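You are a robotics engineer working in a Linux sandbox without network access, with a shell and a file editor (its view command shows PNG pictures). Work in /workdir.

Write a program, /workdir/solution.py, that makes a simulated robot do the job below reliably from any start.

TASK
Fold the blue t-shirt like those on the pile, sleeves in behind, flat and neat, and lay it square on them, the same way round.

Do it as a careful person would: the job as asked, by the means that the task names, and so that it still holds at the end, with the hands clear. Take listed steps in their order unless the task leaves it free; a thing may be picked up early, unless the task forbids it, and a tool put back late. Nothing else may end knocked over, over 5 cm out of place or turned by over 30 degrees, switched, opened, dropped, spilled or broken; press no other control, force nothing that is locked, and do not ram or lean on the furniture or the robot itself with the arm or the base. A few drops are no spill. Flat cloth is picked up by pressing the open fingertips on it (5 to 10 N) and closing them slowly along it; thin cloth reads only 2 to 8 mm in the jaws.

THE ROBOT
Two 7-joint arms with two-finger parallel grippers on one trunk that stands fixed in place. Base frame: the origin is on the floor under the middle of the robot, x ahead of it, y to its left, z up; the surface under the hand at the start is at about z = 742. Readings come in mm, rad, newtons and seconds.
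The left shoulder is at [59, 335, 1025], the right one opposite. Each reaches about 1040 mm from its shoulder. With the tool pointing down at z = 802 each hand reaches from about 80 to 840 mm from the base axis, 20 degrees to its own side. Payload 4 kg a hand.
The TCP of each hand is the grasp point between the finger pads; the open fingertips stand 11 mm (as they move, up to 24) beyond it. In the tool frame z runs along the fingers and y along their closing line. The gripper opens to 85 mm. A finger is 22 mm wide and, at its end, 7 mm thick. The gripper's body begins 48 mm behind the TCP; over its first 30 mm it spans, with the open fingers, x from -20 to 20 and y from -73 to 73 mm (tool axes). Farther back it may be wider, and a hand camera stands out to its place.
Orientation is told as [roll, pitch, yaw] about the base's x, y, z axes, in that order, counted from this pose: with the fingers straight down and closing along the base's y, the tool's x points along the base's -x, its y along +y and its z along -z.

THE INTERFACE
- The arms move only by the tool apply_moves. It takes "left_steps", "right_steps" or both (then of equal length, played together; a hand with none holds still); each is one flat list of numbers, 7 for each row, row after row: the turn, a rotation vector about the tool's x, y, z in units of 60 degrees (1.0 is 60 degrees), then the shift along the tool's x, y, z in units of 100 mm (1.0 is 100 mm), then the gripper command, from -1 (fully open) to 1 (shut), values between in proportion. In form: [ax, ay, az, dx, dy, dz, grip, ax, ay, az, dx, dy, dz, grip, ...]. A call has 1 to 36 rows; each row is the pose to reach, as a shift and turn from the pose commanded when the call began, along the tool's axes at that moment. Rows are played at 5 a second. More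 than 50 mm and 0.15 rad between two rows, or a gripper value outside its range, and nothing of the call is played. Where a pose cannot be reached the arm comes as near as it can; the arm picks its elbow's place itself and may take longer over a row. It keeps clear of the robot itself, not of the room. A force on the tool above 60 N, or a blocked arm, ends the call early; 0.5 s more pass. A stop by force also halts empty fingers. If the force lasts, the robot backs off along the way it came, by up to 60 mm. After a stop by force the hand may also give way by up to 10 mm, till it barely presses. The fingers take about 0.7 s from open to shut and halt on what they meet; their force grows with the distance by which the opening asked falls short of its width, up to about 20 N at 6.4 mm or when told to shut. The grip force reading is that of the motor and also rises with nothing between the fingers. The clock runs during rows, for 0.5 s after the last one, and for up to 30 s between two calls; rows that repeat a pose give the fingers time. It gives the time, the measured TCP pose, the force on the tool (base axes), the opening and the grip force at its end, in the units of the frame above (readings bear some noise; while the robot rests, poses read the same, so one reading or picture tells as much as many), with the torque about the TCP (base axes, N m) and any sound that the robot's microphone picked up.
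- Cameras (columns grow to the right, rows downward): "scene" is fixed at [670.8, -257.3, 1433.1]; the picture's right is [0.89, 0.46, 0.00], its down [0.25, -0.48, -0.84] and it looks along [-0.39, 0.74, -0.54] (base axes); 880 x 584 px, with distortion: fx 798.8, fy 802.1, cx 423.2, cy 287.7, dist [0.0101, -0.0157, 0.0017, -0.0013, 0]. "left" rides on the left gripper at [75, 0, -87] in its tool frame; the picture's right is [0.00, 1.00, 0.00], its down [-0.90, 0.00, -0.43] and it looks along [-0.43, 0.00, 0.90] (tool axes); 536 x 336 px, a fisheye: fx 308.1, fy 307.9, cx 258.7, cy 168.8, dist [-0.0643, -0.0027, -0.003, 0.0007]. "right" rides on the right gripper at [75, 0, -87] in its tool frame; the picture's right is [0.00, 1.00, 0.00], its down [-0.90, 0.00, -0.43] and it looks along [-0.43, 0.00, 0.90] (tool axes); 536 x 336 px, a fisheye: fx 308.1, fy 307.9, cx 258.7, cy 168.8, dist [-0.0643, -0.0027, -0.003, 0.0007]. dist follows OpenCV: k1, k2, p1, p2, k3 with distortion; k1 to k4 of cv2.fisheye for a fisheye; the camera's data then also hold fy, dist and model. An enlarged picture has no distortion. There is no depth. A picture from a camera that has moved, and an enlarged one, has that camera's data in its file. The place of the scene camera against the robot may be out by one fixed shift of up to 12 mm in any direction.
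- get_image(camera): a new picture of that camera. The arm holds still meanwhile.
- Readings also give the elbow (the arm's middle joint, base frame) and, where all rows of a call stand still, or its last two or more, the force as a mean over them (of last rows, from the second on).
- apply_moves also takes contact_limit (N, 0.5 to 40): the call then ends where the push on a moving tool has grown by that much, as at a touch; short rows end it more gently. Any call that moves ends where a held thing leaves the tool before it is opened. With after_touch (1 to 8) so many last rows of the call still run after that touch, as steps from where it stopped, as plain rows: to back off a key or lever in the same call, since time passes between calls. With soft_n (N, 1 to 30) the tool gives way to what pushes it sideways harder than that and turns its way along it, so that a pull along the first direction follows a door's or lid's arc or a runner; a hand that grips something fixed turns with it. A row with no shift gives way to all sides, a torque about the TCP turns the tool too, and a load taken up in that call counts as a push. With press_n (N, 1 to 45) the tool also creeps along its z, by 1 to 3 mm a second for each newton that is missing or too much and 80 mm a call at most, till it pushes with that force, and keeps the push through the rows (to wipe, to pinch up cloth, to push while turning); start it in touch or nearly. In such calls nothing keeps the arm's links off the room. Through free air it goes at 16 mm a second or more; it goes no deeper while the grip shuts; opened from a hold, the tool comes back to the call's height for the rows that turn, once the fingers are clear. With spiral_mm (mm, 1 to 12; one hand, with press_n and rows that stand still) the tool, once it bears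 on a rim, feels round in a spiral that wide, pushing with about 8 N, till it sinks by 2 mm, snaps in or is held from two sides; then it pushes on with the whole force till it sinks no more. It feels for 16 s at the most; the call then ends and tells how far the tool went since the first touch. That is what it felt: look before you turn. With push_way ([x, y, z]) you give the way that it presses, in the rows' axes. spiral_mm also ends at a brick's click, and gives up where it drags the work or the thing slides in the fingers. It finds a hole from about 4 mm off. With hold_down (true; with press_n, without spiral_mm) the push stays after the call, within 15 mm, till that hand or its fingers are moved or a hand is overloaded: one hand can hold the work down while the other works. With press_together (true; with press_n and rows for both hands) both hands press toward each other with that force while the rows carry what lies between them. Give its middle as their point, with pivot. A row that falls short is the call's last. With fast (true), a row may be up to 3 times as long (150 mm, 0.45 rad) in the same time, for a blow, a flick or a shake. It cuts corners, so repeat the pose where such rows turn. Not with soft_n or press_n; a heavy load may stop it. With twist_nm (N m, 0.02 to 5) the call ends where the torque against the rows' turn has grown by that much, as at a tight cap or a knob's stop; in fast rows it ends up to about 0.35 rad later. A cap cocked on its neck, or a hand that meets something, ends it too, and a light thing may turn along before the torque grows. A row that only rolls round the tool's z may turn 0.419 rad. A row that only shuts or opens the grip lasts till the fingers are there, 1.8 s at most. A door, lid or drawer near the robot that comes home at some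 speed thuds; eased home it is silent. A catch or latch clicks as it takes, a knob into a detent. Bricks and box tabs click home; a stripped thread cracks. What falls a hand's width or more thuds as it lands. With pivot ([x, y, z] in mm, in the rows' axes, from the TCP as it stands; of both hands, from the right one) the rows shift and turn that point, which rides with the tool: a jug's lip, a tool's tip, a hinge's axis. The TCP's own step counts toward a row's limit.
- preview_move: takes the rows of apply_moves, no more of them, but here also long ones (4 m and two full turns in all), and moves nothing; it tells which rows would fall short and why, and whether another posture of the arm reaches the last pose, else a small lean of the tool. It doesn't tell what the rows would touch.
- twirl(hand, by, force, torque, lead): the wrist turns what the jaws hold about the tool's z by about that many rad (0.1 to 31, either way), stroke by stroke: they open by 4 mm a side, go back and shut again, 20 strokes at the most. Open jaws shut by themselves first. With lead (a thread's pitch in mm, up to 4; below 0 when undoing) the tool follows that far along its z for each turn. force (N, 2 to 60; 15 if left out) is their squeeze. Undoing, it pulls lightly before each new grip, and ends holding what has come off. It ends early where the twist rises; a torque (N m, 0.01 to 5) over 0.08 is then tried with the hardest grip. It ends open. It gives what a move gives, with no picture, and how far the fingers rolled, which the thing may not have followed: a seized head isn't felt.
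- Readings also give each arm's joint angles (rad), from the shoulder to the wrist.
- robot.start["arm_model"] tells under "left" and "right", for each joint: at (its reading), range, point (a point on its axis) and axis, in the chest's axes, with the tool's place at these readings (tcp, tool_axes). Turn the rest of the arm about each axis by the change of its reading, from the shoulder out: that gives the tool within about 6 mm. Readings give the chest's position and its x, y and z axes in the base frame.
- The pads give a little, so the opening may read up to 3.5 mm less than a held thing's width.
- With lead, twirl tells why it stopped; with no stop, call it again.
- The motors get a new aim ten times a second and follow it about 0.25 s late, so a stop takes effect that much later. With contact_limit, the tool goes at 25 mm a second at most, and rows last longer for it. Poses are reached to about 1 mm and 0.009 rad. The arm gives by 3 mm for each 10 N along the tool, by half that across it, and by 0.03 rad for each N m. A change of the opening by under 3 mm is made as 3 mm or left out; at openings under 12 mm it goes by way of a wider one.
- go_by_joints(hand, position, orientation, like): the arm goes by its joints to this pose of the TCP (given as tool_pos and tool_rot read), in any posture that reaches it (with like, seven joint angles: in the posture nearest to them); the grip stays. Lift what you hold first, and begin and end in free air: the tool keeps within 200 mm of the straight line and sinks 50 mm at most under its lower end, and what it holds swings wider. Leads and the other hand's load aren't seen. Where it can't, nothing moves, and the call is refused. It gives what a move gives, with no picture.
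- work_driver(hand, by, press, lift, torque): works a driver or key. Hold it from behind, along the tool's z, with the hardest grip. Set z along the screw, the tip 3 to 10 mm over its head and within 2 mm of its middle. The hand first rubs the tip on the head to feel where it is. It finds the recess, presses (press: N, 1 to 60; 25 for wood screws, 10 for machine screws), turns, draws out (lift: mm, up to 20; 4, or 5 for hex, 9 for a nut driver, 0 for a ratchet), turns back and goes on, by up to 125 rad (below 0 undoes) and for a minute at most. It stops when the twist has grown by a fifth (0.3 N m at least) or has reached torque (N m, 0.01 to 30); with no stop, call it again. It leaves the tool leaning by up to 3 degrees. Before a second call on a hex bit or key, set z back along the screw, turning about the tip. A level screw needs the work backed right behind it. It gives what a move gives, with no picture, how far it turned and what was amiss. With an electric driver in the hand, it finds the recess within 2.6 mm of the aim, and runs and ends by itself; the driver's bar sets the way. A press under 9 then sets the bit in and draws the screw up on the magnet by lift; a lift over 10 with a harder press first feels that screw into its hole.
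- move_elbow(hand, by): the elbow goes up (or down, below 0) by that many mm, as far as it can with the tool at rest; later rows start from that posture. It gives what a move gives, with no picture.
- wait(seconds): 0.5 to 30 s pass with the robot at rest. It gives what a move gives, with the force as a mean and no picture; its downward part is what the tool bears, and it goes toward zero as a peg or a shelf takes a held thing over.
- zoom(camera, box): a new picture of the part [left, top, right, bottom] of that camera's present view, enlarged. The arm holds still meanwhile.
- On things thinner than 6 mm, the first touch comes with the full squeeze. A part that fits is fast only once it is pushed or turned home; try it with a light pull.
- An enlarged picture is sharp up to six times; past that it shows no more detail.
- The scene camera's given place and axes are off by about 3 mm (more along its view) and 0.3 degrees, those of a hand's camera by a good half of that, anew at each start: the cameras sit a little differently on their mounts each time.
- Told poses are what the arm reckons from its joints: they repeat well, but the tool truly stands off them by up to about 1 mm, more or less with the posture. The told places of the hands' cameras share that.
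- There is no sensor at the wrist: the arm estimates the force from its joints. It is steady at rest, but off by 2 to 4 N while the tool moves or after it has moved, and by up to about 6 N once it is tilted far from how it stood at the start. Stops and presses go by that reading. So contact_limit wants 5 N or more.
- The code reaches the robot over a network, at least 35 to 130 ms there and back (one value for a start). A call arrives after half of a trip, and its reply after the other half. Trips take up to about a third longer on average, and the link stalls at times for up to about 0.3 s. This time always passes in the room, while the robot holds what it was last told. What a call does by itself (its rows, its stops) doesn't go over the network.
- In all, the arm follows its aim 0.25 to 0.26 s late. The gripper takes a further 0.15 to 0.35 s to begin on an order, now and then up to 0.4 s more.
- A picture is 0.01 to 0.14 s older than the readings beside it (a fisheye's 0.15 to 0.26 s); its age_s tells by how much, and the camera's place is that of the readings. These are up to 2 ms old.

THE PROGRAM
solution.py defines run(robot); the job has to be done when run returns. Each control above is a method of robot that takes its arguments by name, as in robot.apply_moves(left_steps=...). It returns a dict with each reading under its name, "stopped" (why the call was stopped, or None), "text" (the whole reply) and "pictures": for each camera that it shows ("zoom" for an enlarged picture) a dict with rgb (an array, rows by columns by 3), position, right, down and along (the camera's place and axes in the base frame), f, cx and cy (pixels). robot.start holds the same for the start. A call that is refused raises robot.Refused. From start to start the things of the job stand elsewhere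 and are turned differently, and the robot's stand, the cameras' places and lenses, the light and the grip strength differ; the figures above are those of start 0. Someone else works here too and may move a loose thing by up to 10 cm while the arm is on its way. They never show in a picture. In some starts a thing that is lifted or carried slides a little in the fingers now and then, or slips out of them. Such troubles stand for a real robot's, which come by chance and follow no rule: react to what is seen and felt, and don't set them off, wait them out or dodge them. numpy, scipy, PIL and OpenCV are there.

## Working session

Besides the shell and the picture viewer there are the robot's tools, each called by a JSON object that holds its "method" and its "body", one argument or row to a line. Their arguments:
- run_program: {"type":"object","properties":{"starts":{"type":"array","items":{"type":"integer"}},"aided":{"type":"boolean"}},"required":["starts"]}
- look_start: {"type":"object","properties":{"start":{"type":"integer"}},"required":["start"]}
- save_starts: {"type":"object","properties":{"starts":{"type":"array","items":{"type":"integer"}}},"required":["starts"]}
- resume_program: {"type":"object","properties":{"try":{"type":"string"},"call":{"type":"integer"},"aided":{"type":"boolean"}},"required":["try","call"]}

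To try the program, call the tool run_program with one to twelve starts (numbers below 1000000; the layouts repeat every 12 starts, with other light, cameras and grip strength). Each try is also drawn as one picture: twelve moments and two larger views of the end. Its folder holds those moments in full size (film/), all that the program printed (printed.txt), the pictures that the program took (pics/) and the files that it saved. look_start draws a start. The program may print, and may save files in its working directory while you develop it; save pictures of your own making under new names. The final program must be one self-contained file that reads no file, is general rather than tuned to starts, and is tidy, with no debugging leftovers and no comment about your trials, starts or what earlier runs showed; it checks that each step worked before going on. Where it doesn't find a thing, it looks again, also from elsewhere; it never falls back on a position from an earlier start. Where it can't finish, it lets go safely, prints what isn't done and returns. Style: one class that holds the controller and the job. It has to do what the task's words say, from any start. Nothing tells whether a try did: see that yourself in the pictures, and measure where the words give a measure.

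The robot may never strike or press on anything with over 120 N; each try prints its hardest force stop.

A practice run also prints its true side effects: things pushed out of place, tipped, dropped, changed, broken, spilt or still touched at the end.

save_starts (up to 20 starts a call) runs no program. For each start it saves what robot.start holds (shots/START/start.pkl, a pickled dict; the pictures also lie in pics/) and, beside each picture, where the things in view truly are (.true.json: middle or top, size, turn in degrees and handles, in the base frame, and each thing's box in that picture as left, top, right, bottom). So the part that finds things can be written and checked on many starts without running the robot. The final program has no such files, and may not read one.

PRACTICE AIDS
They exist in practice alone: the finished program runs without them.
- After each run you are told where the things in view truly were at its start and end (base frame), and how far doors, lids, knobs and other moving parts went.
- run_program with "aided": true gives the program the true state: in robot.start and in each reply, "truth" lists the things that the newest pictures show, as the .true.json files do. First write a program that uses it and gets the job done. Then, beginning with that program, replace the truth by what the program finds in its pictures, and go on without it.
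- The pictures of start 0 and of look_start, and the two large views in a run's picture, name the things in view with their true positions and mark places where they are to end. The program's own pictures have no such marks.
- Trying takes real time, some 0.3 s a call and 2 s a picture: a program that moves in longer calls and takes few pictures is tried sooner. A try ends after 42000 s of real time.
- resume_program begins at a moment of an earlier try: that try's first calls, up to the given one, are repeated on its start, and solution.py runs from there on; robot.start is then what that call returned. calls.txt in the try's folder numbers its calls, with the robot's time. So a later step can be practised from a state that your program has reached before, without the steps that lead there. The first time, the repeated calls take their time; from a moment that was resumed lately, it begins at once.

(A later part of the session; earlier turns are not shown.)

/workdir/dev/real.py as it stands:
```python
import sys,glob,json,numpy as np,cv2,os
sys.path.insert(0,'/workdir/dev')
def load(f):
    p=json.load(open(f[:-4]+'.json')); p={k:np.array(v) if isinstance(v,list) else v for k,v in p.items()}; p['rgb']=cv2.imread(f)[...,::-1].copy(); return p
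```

{"method": "run_program", "body": {
  "starts": [212,213,214,215,216,217,218,219,220,221,222,223]
}}

```text
start 212: the program ran to its end; ended at 512 s after 239 calls; force stops 0; side effects: none; picture: runs/021_start212/film.png
truly, at the start (base frame, mm): blue t-shirt middle [454.0, 178.0, 783.0], its own corners (two of the hem, then the upper outer ends) [[330.0, 250.0, 744.0], [458.0, 197.0, 743.0], [353.0, 121.0, 745.0], [403.0, 270.0, 743.0]], the middle of its top edge [589.0, 139.0, 751.0], 13% lying open; folded blue t-shirt middle [462.0, -347.0, 771.0], turned -85.0 degrees; folded blue t-shirt middle [467.0, -349.0, 751.0], turned -87.0 degrees
truly, at the end (base frame, mm): blue t-shirt middle [446.0, -355.0, 791.0], its own corners (two of the hem, then the upper outer ends) [[581.0, -312.0, 783.0], [590.0, -385.0, 782.0], [494.0, -307.0, 782.0], [504.0, -405.0, 791.0]], the middle of its top edge [628.0, -327.0, 783.0], 30% lying open
Setback: an arm fell short of its pose

start 213: the program ran to its end; ended at 351 s after 163 calls; force stops 0; side effects: none; picture: runs/021_start213/film.png
truly, at the start (base frame, mm): blue t-shirt middle [598.0, -402.0, 783.0], its own corners (two of the hem, then the upper outer ends) [[491.0, -308.0, 744.0], [606.0, -386.0, 743.0], [488.0, -439.0, 745.0], [566.0, -302.0, 743.0]], the middle of its top edge [723.0, -467.0, 751.0], 13% lying open; folded blue t-shirt middle [553.0, -707.0, 771.0], turned -90.0 degrees; folded blue t-shirt middle [559.0, -716.0, 751.0], turned -93.0 degrees
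truly, at the end (base frame, mm): blue t-shirt middle [557.0, -702.0, 792.0], its own corners (two of the hem, then the upper outer ends) [[650.0, -635.0, 790.0], [696.0, -704.0, 783.0], [612.0, -634.0, 782.0], [618.0, -752.0, 791.0]], the middle of its top edge [748.0, -700.0, 783.0], 28% lying open

start 214: the program ran to its end; ended at 290 s after 142 calls; force stops 0; side effects: none; picture: runs/021_start214/film.png
truly, at the start (base frame, mm): blue t-shirt middle [620.0, 142.0, 783.0], its own corners (two of the hem, then the upper outer ends) [[477.0, 143.0, 744.0], [614.0, 160.0, 743.0], [561.0, 43.0, 745.0], [530.0, 197.0, 743.0]], the middle of its top edge [757.0, 175.0, 752.0], 13% lying open; folded blue t-shirt middle [631.0, -270.0, 771.0], turned -91.0 degrees; folded blue t-shirt middle [637.0, -279.0, 751.0], turned -93.0 degrees
truly, at the end (base frame, mm): blue t-shirt middle [616.0, -264.0, 793.0], its own corners (two of the hem, then the upper outer ends) [[742.0, -214.0, 783.0], [749.0, -278.0, 787.0], [659.0, -201.0, 782.0], [669.0, -298.0, 796.0]], the middle of its top edge [803.0, -242.0, 783.0], 29% lying open

start 215: the program ran to its end; ended at 476 s after 229 calls; force stops 0; side effects: none; picture: runs/021_start215/film.png
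truly, at the start (base frame, mm): blue t-shirt middle [528.0, 592.0, 783.0], its own corners (two of the hem, then the upper outer ends) [[404.0, 663.0, 744.0], [532.0, 611.0, 743.0], [428.0, 534.0, 745.0], [476.0, 684.0, 743.0]], the middle of its top edge [663.0, 554.0, 751.0], 13% lying open; folded blue t-shirt middle [564.0, 156.0, 771.0], turned -83.0 degrees; folded blue t-shirt middle [568.0, 156.0, 751.0], turned -85.0 degrees
truly, at the end (base frame, mm): blue t-shirt middle [549.0, 159.0, 792.0], its own corners (two of the hem, then the upper outer ends) [[658.0, 207.0, 783.0], [702.0, 146.0, 783.0], [583.0, 228.0, 782.0], [604.0, 151.0, 793.0]], the middle of its top edge [732.0, 217.0, 783.0], 30% lying open
truly, parts that move: flat brown box lid flap turns from 90 (shut) to 0 (open) degrees: 0 at the start, 0 to 0 on the way, 0 at the end

start 216: the program ran to its end; ended at 395 s after 184 calls; force stops 0; side effects: none; picture: runs/021_start216/film.png
truly, at the start (base frame, mm): blue t-shirt middle [573.0, 462.0, 783.0], its own corners (two of the hem, then the upper outer ends) [[466.0, 556.0, 744.0], [581.0, 479.0, 743.0], [463.0, 426.0, 745.0], [542.0, 562.0, 743.0]], the middle of its top edge [698.0, 396.0, 751.0], 13% lying open; folded blue t-shirt middle [530.0, 30.0, 771.0], turned -83.0 degrees; folded blue t-shirt middle [534.0, 30.0, 751.0], turned -85.0 degrees
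truly, at the end (base frame, mm): blue t-shirt middle [512.0, 20.0, 791.0], its own corners (two of the hem, then the upper outer ends) [[633.0, 89.0, 792.0], [661.0, 19.0, 783.0], [561.0, 89.0, 782.0], [578.0, -21.0, 791.0]], the middle of its top edge [690.0, 67.0, 783.0], 29% lying open

start 217: the program ran to its end; ended at 414 s after 204 calls; force stops 0; side effects: none; picture: runs/021_start217/film.png
truly, at the start (base frame, mm): blue t-shirt middle [438.0, -415.0, 783.0], its own corners (two of the hem, then the upper outer ends) [[312.0, -347.0, 744.0], [441.0, -396.0, 743.0], [339.0, -475.0, 745.0], [384.0, -324.0, 743.0]], the middle of its top edge [574.0, -450.0, 751.0], 13% lying open; folded blue t-shirt middle [437.0, -744.0, 771.0], turned -100.0 degrees; folded blue t-shirt middle [439.0, -751.0, 751.0], turned -103.0 degrees
truly, at the end (base frame, mm): blue t-shirt middle [432.0, -742.0, 791.0], its own corners (two of the hem, then the upper outer ends) [[569.0, -711.0, 783.0], [577.0, -789.0, 783.0], [487.0, -696.0, 782.0], [483.0, -803.0, 791.0]], the middle of its top edge [615.0, -764.0, 783.0], 29% lying open

start 218: the program ran to its end; ended at 289 s after 132 calls; force stops 0; side effects: none; picture: runs/021_start218/film.png
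truly, at the start (base frame, mm): blue t-shirt middle [411.0, 185.0, 783.0], its own corners (two of the hem, then the upper outer ends) [[290.0, 262.0, 744.0], [416.0, 203.0, 743.0], [308.0, 132.0, 745.0], [363.0, 279.0, 743.0]], the middle of its top edge [544.0, 141.0, 751.0], 13% lying open; folded blue t-shirt middle [428.0, -248.0, 771.0], turned -84.0 degrees; folded blue t-shirt middle [433.0, -250.0, 751.0], turned -87.0 degrees
truly, at the end (base frame, mm): blue t-shirt middle [405.0, -252.0, 792.0], its own corners (two of the hem, then the upper outer ends) [[543.0, -201.0, 793.0], [543.0, -273.0, 783.0], [457.0, -189.0, 782.0], [456.0, -293.0, 794.0]], the middle of its top edge [588.0, -225.0, 783.0], 29% lying open

start 219: the program ran to its end; ended at 361 s after 176 calls; force stops 0; side effects: none; picture: runs/021_start219/film.png
truly, at the start (base frame, mm): blue t-shirt middle [512.0, 587.0, 783.0], its own corners (two of the hem, then the upper outer ends) [[383.0, 649.0, 744.0], [515.0, 606.0, 743.0], [416.0, 522.0, 745.0], [454.0, 675.0, 743.0]], the middle of its top edge [650.0, 559.0, 751.0], 13% lying open; folded blue t-shirt middle [549.0, 146.0, 771.0], turned -110.0 degrees; folded blue t-shirt middle [548.0, 146.0, 751.0], turned -113.0 degrees
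truly, at the end (base frame, mm): blue t-shirt middle [509.0, 150.0, 792.0], its own corners (two of the hem, then the upper outer ends) [[636.0, 184.0, 785.0], [632.0, 109.0, 783.0], [562.0, 202.0, 782.0], [563.0, 85.0, 792.0]], the middle of its top edge [692.0, 110.0, 783.0], 29% lying open
truly, parts that move: flat brown box lid flap turns from 90 (shut) to 0 (open) degrees: 0 at the start, 0 to 0 on the way, 0 at the end

start 220: the program ran to its end; ended at 292 s after 140 calls; force stops 0; side effects: none; picture: runs/021_start220/film.png
truly, at the start (base frame, mm): blue t-shirt middle [495.0, -110.0, 783.0], its own corners (two of the hem, then the upper outer ends) [[354.0, -84.0, 744.0], [493.0, -91.0, 743.0], [420.0, -198.0, 745.0], [416.0, -41.0, 743.0]], the middle of its top edge [636.0, -101.0, 751.0], 13% lying open
truly, at the end (base frame, mm): blue t-shirt middle [631.0, -509.0, 792.0], its own corners (two of the hem, then the upper outer ends) [[774.0, -520.0, 787.0], [734.0, -584.0, 788.0], [697.0, -484.0, 787.0], [659.0, -577.0, 793.0]], the middle of its top edge [805.0, -568.0, 783.0], 29% lying open

start 221: the program ran to its end; ended at 314 s after 147 calls; force stops 0; side effects: none; picture: runs/021_start221/film.png
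truly, at the start (base frame, mm): blue t-shirt middle [557.0, 566.0, 783.0], its own corners (two of the hem, then the upper outer ends) [[427.0, 626.0, 744.0], [559.0, 585.0, 743.0], [463.0, 500.0, 745.0], [498.0, 653.0, 743.0]], the middle of its top edge [696.0, 540.0, 751.0], 13% lying open; folded blue t-shirt middle [579.0, 155.0, 771.0], turned -91.0 degrees; folded blue t-shirt middle [585.0, 146.0, 751.0], turned -93.0 degrees
truly, at the end (base frame, mm): blue t-shirt middle [553.0, 146.0, 792.0], its own corners (two of the hem, then the upper outer ends) [[685.0, 215.0, 783.0], [683.0, 141.0, 782.0], [602.0, 211.0, 782.0], [615.0, 103.0, 791.0]], the middle of its top edge [736.0, 168.0, 783.0], 29% lying open
truly, parts that move: flat brown box lid flap turns from 90 (shut) to 0 (open) degrees: 0 at the start, 0 to 0 on the way, 0 at the end

start 222: the program ran to its end; ended at 351 s after 177 calls; force stops 0; side effects: none; picture: runs/021_start222/film.png
truly, at the start (base frame, mm): blue t-shirt middle [585.0, 144.0, 783.0], its own corners (two of the hem, then the upper outer ends) [[444.0, 169.0, 744.0], [583.0, 163.0, 743.0], [510.0, 56.0, 745.0], [506.0, 213.0, 743.0]], the middle of its top edge [726.0, 154.0, 751.0], 13% lying open; folded blue t-shirt middle [556.0, -334.0, 771.0], turned -88.0 degrees; folded blue t-shirt middle [561.0, -340.0, 751.0], turned -90.0 degrees
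truly, at the end (base frame, mm): blue t-shirt middle [543.0, -342.0, 792.0], its own corners (two of the hem, then the upper outer ends) [[676.0, -268.0, 783.0], [678.0, -346.0, 783.0], [607.0, -275.0, 782.0], [583.0, -377.0, 791.0]], the middle of its top edge [725.0, -316.0, 783.0], 29% lying open

start 223: the program ran to its end; ended at 333 s after 167 calls; force stops 0; side effects: none; picture: runs/021_start223/film.png
truly, at the start (base frame, mm): blue t-shirt middle [421.0, -10.0, 783.0], its own corners (two of the hem, then the upper outer ends) [[287.0, 40.0, 744.0], [422.0, 9.0, 743.0], [332.0, -83.0, 745.0], [356.0, 72.0, 743.0]], the middle of its top edge [561.0, -25.0, 751.0], 13% lying open; folded blue t-shirt middle [518.0, -572.0, 771.0], turned -72.0 degrees; folded blue t-shirt middle [522.0, -581.0, 751.0], turned -74.0 degrees
truly, at the end (base frame, mm): blue t-shirt middle [494.0, -572.0, 791.0], its own corners (two of the hem, then the upper outer ends) [[615.0, -501.0, 783.0], [628.0, -587.0, 785.0], [552.0, -509.0, 782.0], [549.0, -612.0, 791.0]], the middle of its top edge [678.0, -523.0, 783.0], 31% lying open
```

```bash
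cd /workdir; cmp solution.py runs/021_start212/solution.py && echo same; grep -H . runs/021_*/printed.txt; python3 dev/verify.py 021_start21{2,3,4,5,6,7}; cp v/s.png v/a.png; python3 dev/verify.py 021_start2{18,19,20,21,22,23}; cp v/s.png v/b.png
```

```text
same
runs/021_start212/printed.txt:Setback: an arm fell short of its pose
021_start212 pile [ 463. -348.] 6.6 top 799.0 beyond 286x372: near,right [-6.  8.] far,left [-4. -3.] ring [-15.  -0.] turn 2.7 end pile [ 464. -349.] 6.7
021_start213 pile [ 512. -328.] 13.7 top 802.0 beyond 286x372: near,right [-9. -7.] far,left [11.  5.] ring [-7. -4.] turn 4.1 end pile [ 562. -703.] 2.1
021_start214 pile [ 492. -287.] 11.2 top 805.0 beyond 286x372: near,right [-7.  0.] far,left [ 6. -4.] ring [-6. -5.] turn 3.8 end pile [ 624. -259.] 8.5
021_start215 pile [ 618. -124.] 14.4 top 806.0 beyond 286x372: near,right [1. 5.] far,left [-2. -1.] ring [-9. -3.] turn 2.7 end pile [565. 167.] 16.8
021_start216 pile [ 573. -145.] 22.5 top 799.0 beyond 286x372: near,right [-8.  0.] far,left [2. 1.] ring [-9.  1.] turn 0.5 end pile [522.  23.] 14.9
021_start217 pile [ 447. -318.] 7.4 top 802.0 beyond 286x372: near,right [-6.  0.] far,left [-7. -4.] ring [-18.  -1.] turn 1.2 end pile [ 448. -741.] -6.9
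021_start218 pile [ 429. -251.] 6.3 top 802.0 beyond 286x372: near,right [ 1. -0.] far,left [-8.  5.] ring [-19.   2.] turn 2.8 end pile [ 429. -252.] 6.3
021_start219 pile [ 521. -110.] 8.0 top 805.0 beyond 286x372: near,right [0. 0.] far,left [-8.  1.] ring [-17.   1.] turn -0.3 end pile [528. 145.] -10.1
021_start220 pile [ 659. -203.] 10.3 top 802.0 beyond 286x372: near,right [-15.   1.] far,left [ 6. -3.] ring [-5. -0.] turn 2.9 end pile [ 639. -505.] -18.7
021_start221 pile [ 616. -112.] 13.3 top 802.0 beyond 286x372: near,right [-12.   5.] far,left [2. 4.] ring [-5.  0.] turn 1.6 end pile [562. 148.] 6.7
021_start222 pile [ 483. -347.] 9.1 top 808.0 beyond 286x372: near,right [-4.  8.] far,left [  0. -10.] ring [ -5. -11.] turn -0.4 end pile [ 552. -338.] 9.7
021_start223 pile [ 466. -346.] 8.1 top 802.0 beyond 286x372: near,right [-5.  5.] far,left [13. 10.] ring [-2.  5.] turn 1.7 end pile [ 501. -571.] 13.3
```

View /workdir/v/a.png

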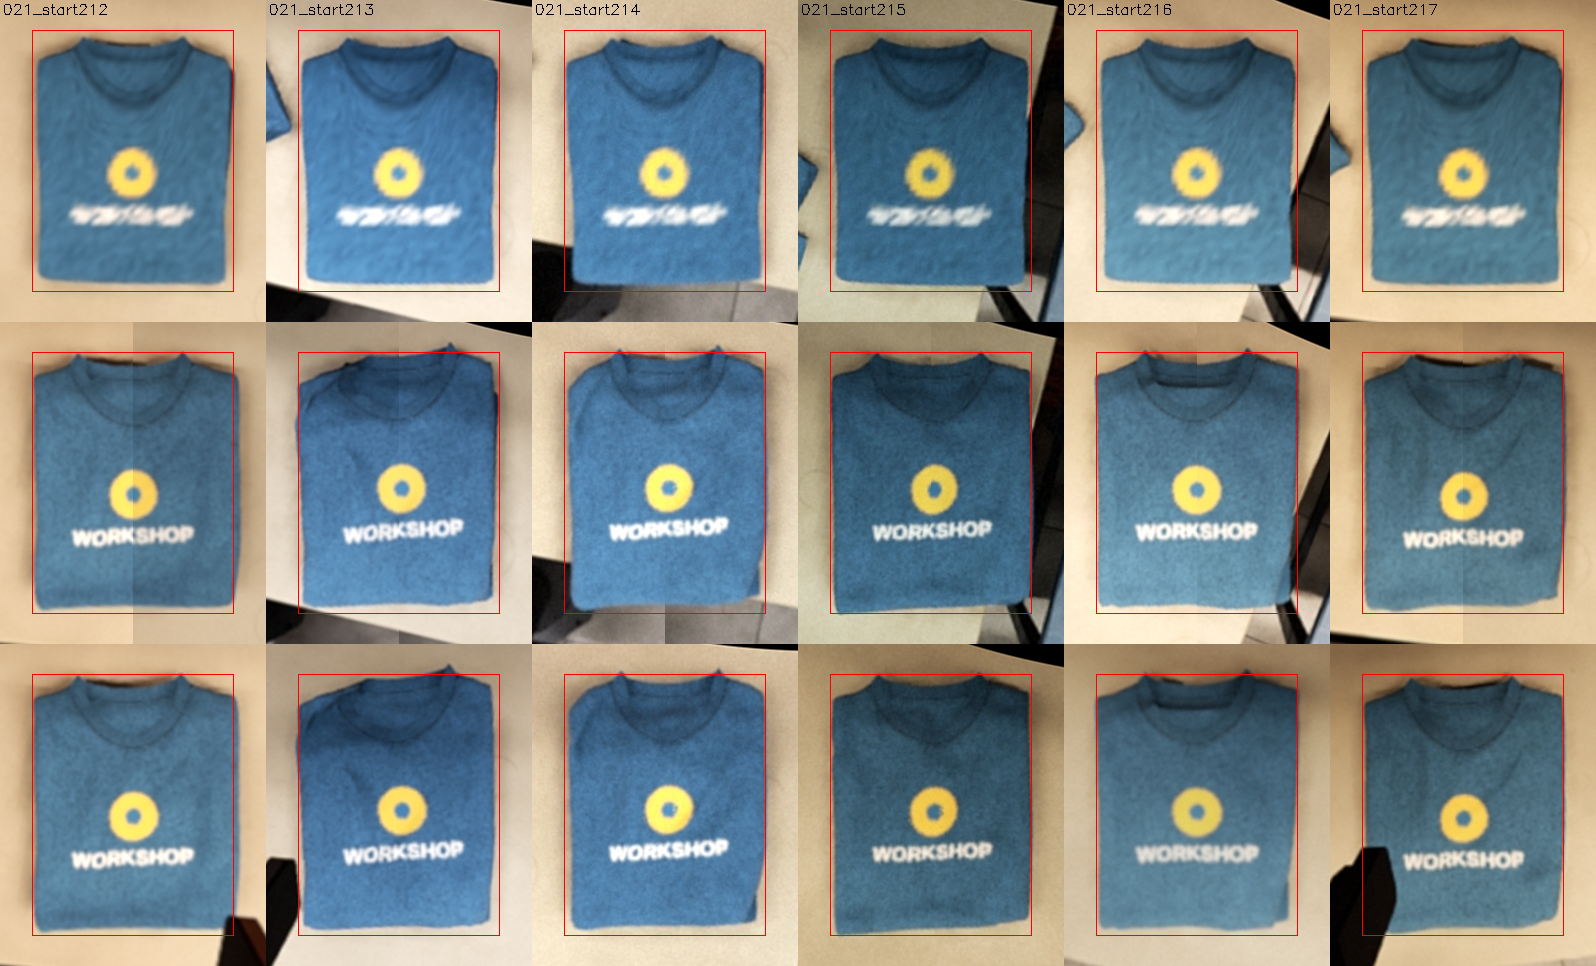

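View /workdir/v/b.png

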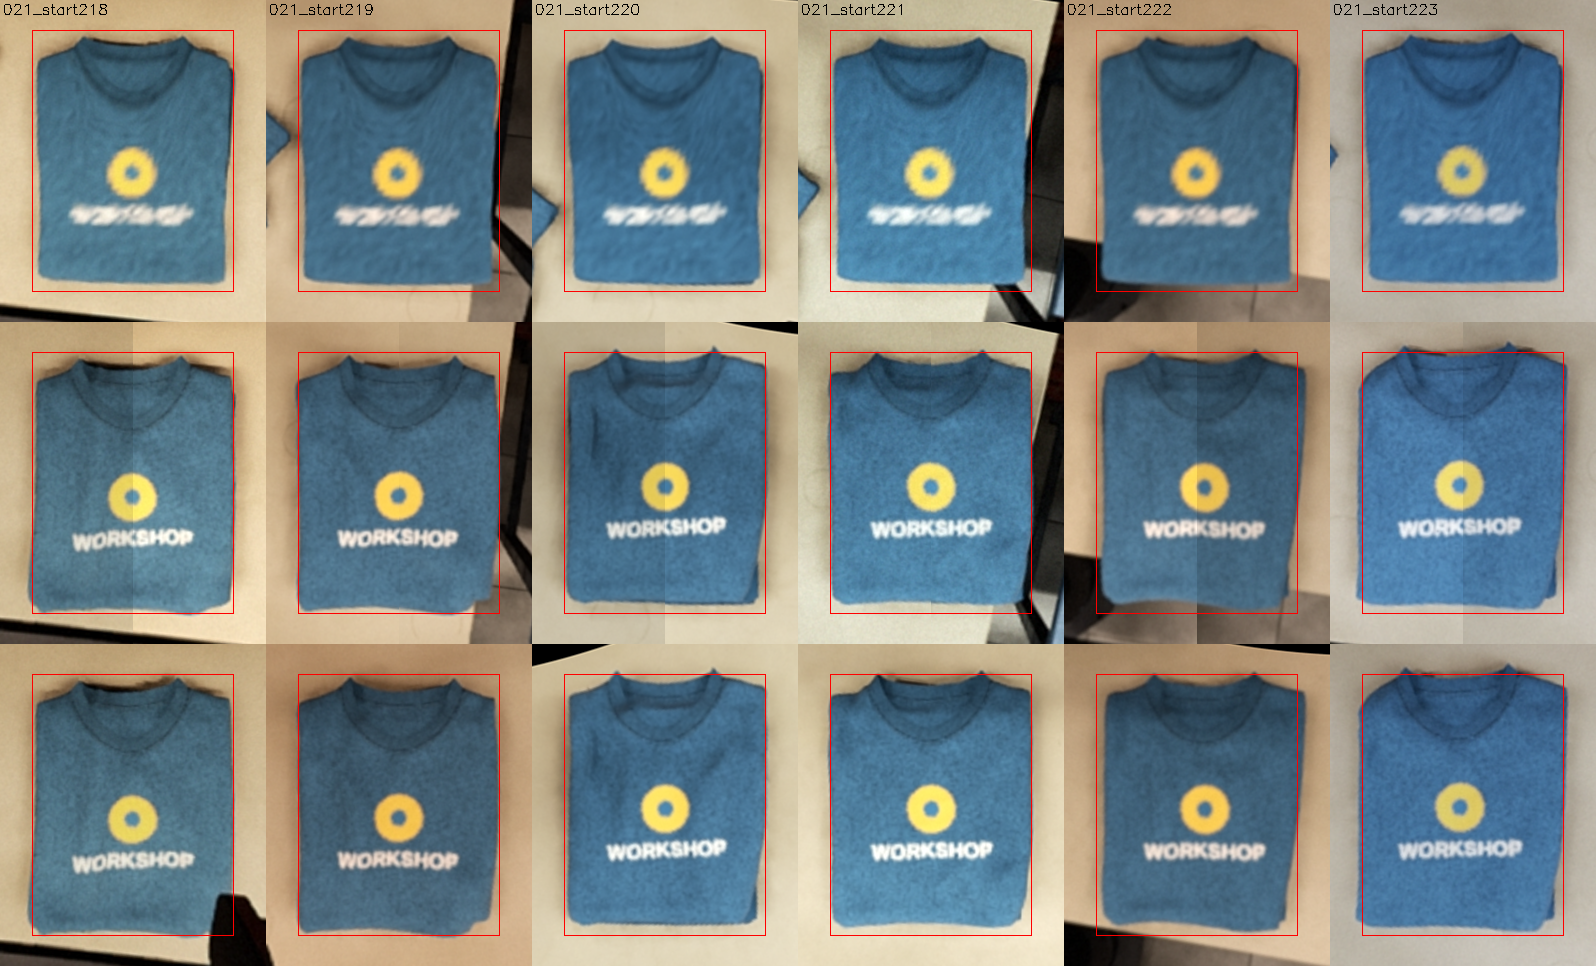

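```bash
cd /workdir && cmp solution.py dev/final_v8.py && echo same && wc -l solution.py && python3 -m py_compile solution.py && ls runs | tail -5 && ls runs/021 && grep -nE "open\(|pickle|np\.load|np\.save|imwrite|imread|truth" solution.py; for f in runs/021/*/printed.txt; do echo "== $f"; tail -n 4 $f; done
```

```text
same
1153 solution.py
021_start219
021_start220
021_start221
021_start222
021_start223
== runs/021/*/printed.txtls: cannot access 'runs/021': No such file or directory
tail: cannot open 'runs/021/*/printed.txt' for reading: No such file or directory
```

View /workdir/v/a.png

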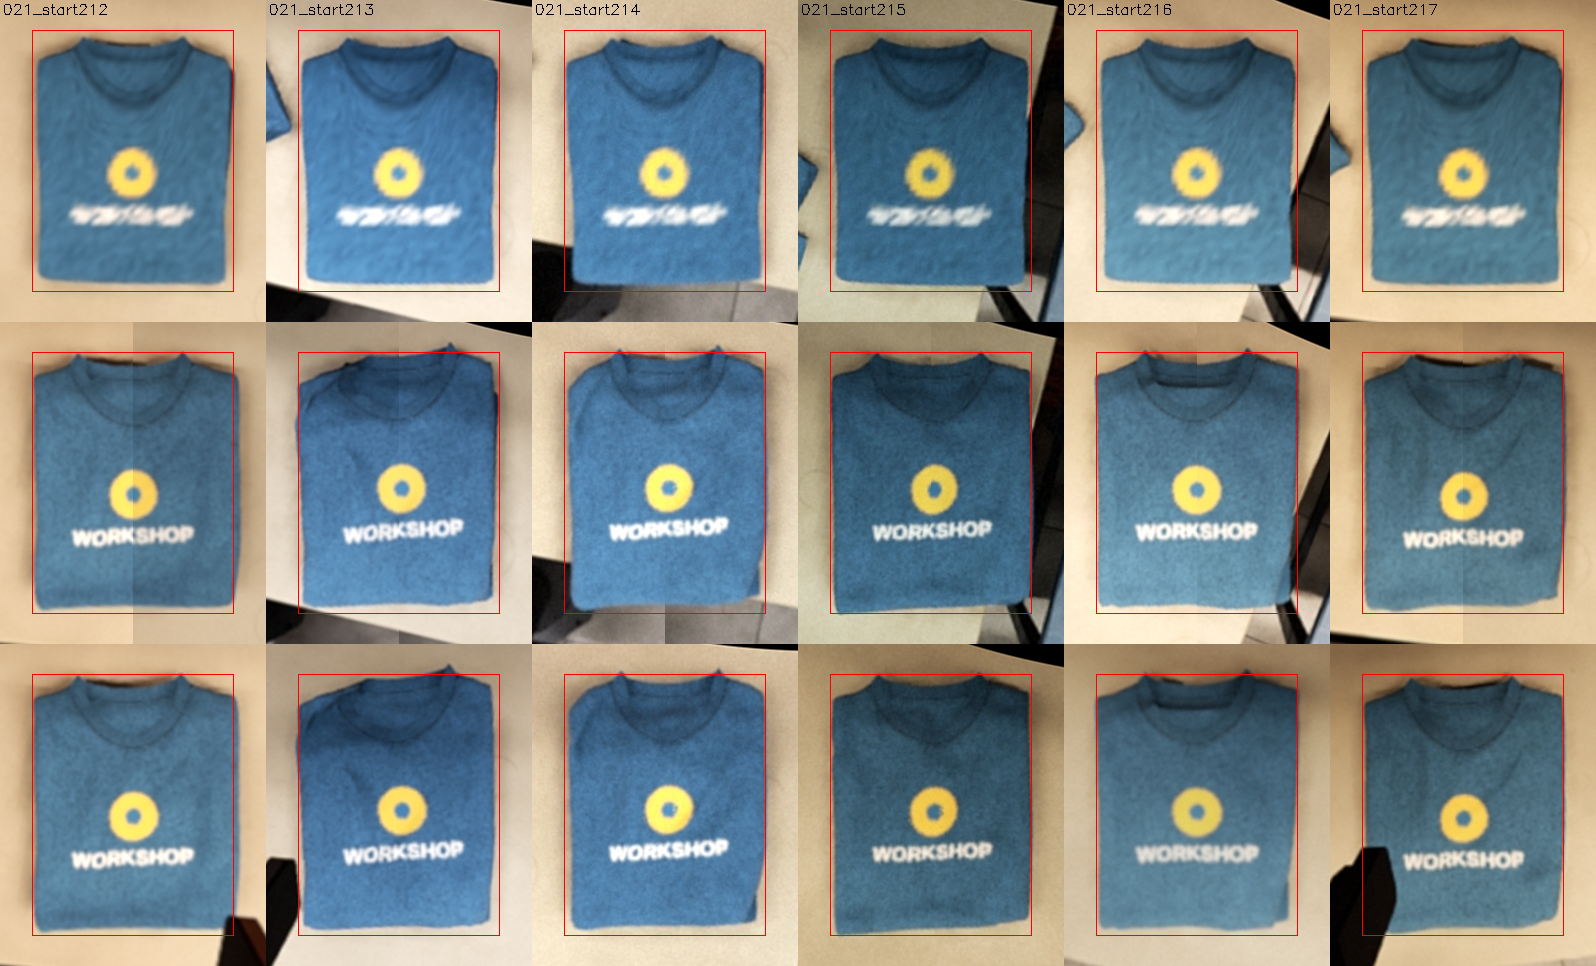

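View /workdir/v/b.png

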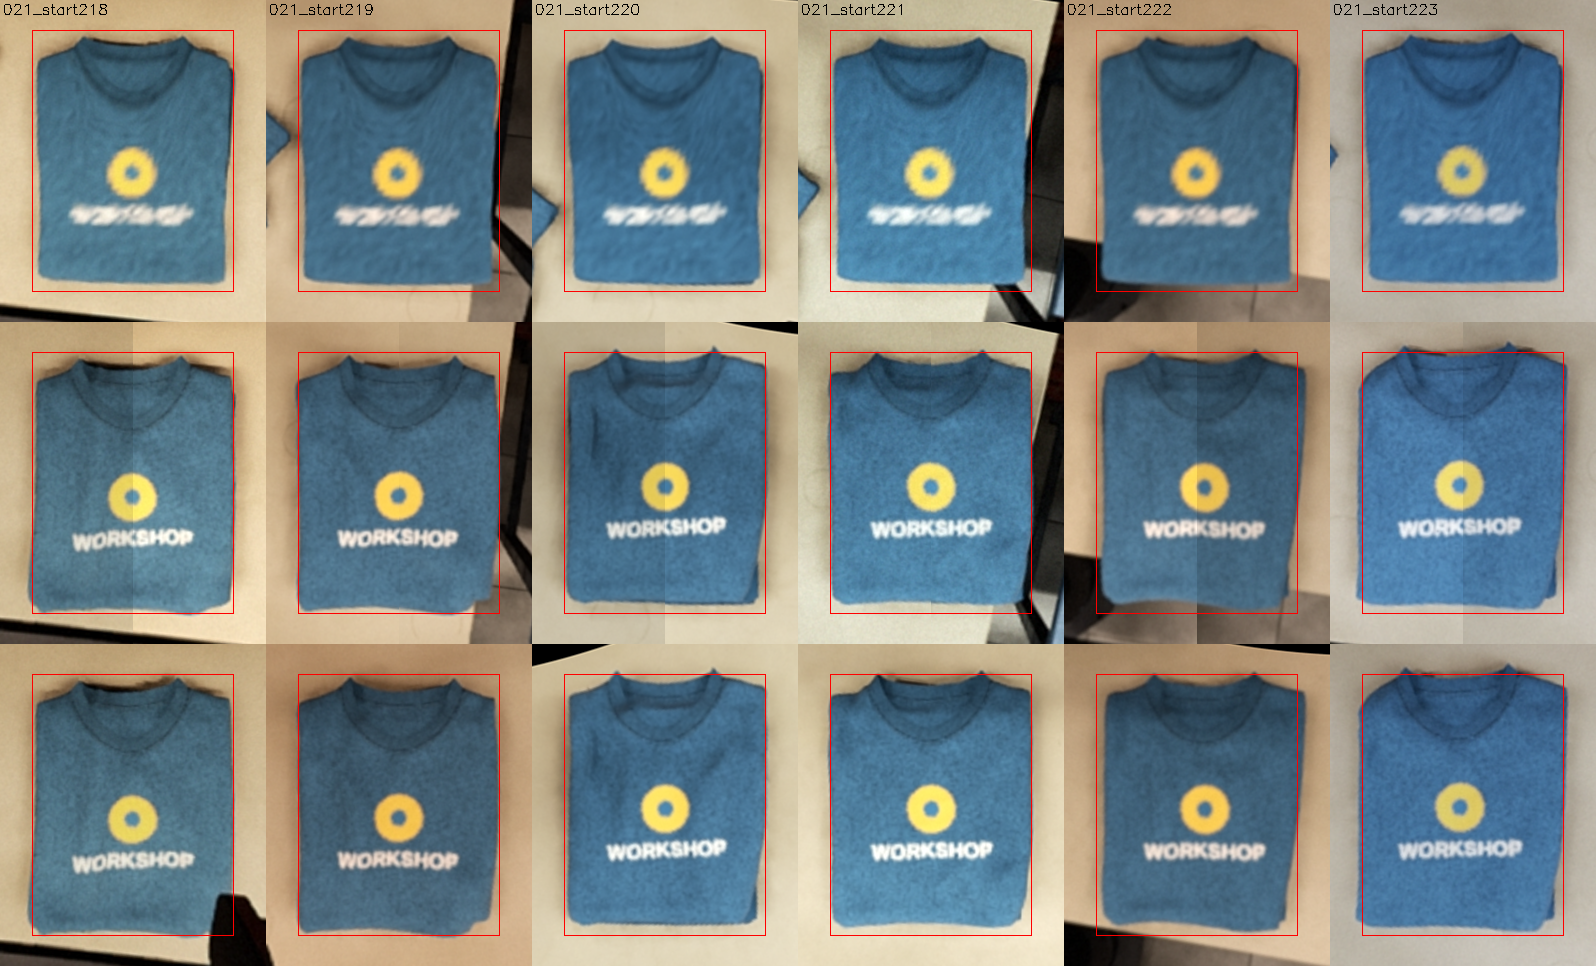

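```bash
cd /workdir; echo "file access / truth:"; grep -nE "\bopen\(|pickle|np\.load|np\.save|imwrite|imread|truth" solution.py; echo "classes:"; grep -nE "^class |^def " solution.py; for f in runs/021_start*/printed.txt; do echo "== $f"; tail -n 5 $f; done; ls runs
```

```text
file access / truth:
classes:
42:class Trouble(Exception):
46:def unit(v):
50:def way(angle):
54:def bearing(v):
58:def wrap(angle, period=360):
62:def axes(angle):
67:def excess(value):
71:def pose(xy=None, z=None, heading=None, lean=None, gap=None):
77:def finger_length(gap):
82:def fingers_for(lean):
88:def disc(radius):
93:def grown(mask, radius):
98:def blobs(mask, least=2500):
105:def largest(mask, name):
112:def area(mask):
116:def rim(mask):
121:def drawn(polygon):
126:def box(centre, angle, size):
130:def depth_in(mask):
137:def descend(cost, start, step, rounds):
143:def hull(points):
147:def corner(mask, point):
154:def fit_end(shape, depth, angles):
181:def top_view(picture, z):
200:def tint(rgb):
204:def is_blue(rgb):
209:def print_in(rgb, seen):
220:def read_print(ring, pale):
238:class Folder:
1152:def run(robot):
== runs/021_start212/printed.txt
Setback: an arm fell short of its pose
== runs/021_start213/printed.txt
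== runs/021_start214/printed.txt
== runs/021_start215/printed.txt
== runs/021_start216/printed.txt
== runs/021_start217/printed.txt
== runs/021_start218/printed.txt
== runs/021_start219/printed.txt
== runs/021_start220/printed.txt
== runs/021_start221/printed.txt
== runs/021_start222/printed.txt
== runs/021_start223/printed.txt
002_start2
003_start2
004_start4
004_start7
004_start8
006_start1
006_start13
006_start19
006_start31
006_start67
006_start7
006_start8
007_start7
008_start7
009_start110
009_start111
009_start114
009_start115
009_start116
009_start117
010_start110
010_start111
010_start114
010_start115
010_start116
010_start117
011_start121
011_start122
011_start123
011_start126
011_start127
011_start128
012_start121
013_start121
014_start121
015_start132
015_start135
015_start136
015_start138
015_start139
015_start141
016_start145
016_start148
016_start149
016_start152
016_start154
016_start155
017_start200
017_start201
017_start202
017_start203
017_start204
017_start205
018_start206
018_start207
018_start208
018_start209
018_start210
018_start211
019_start210
020_start210
021_start212
021_start213
021_start214
021_start215
021_start216
021_start217
021_start218
021_start219
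021_start220
021_start221
021_start222
021_start223
```

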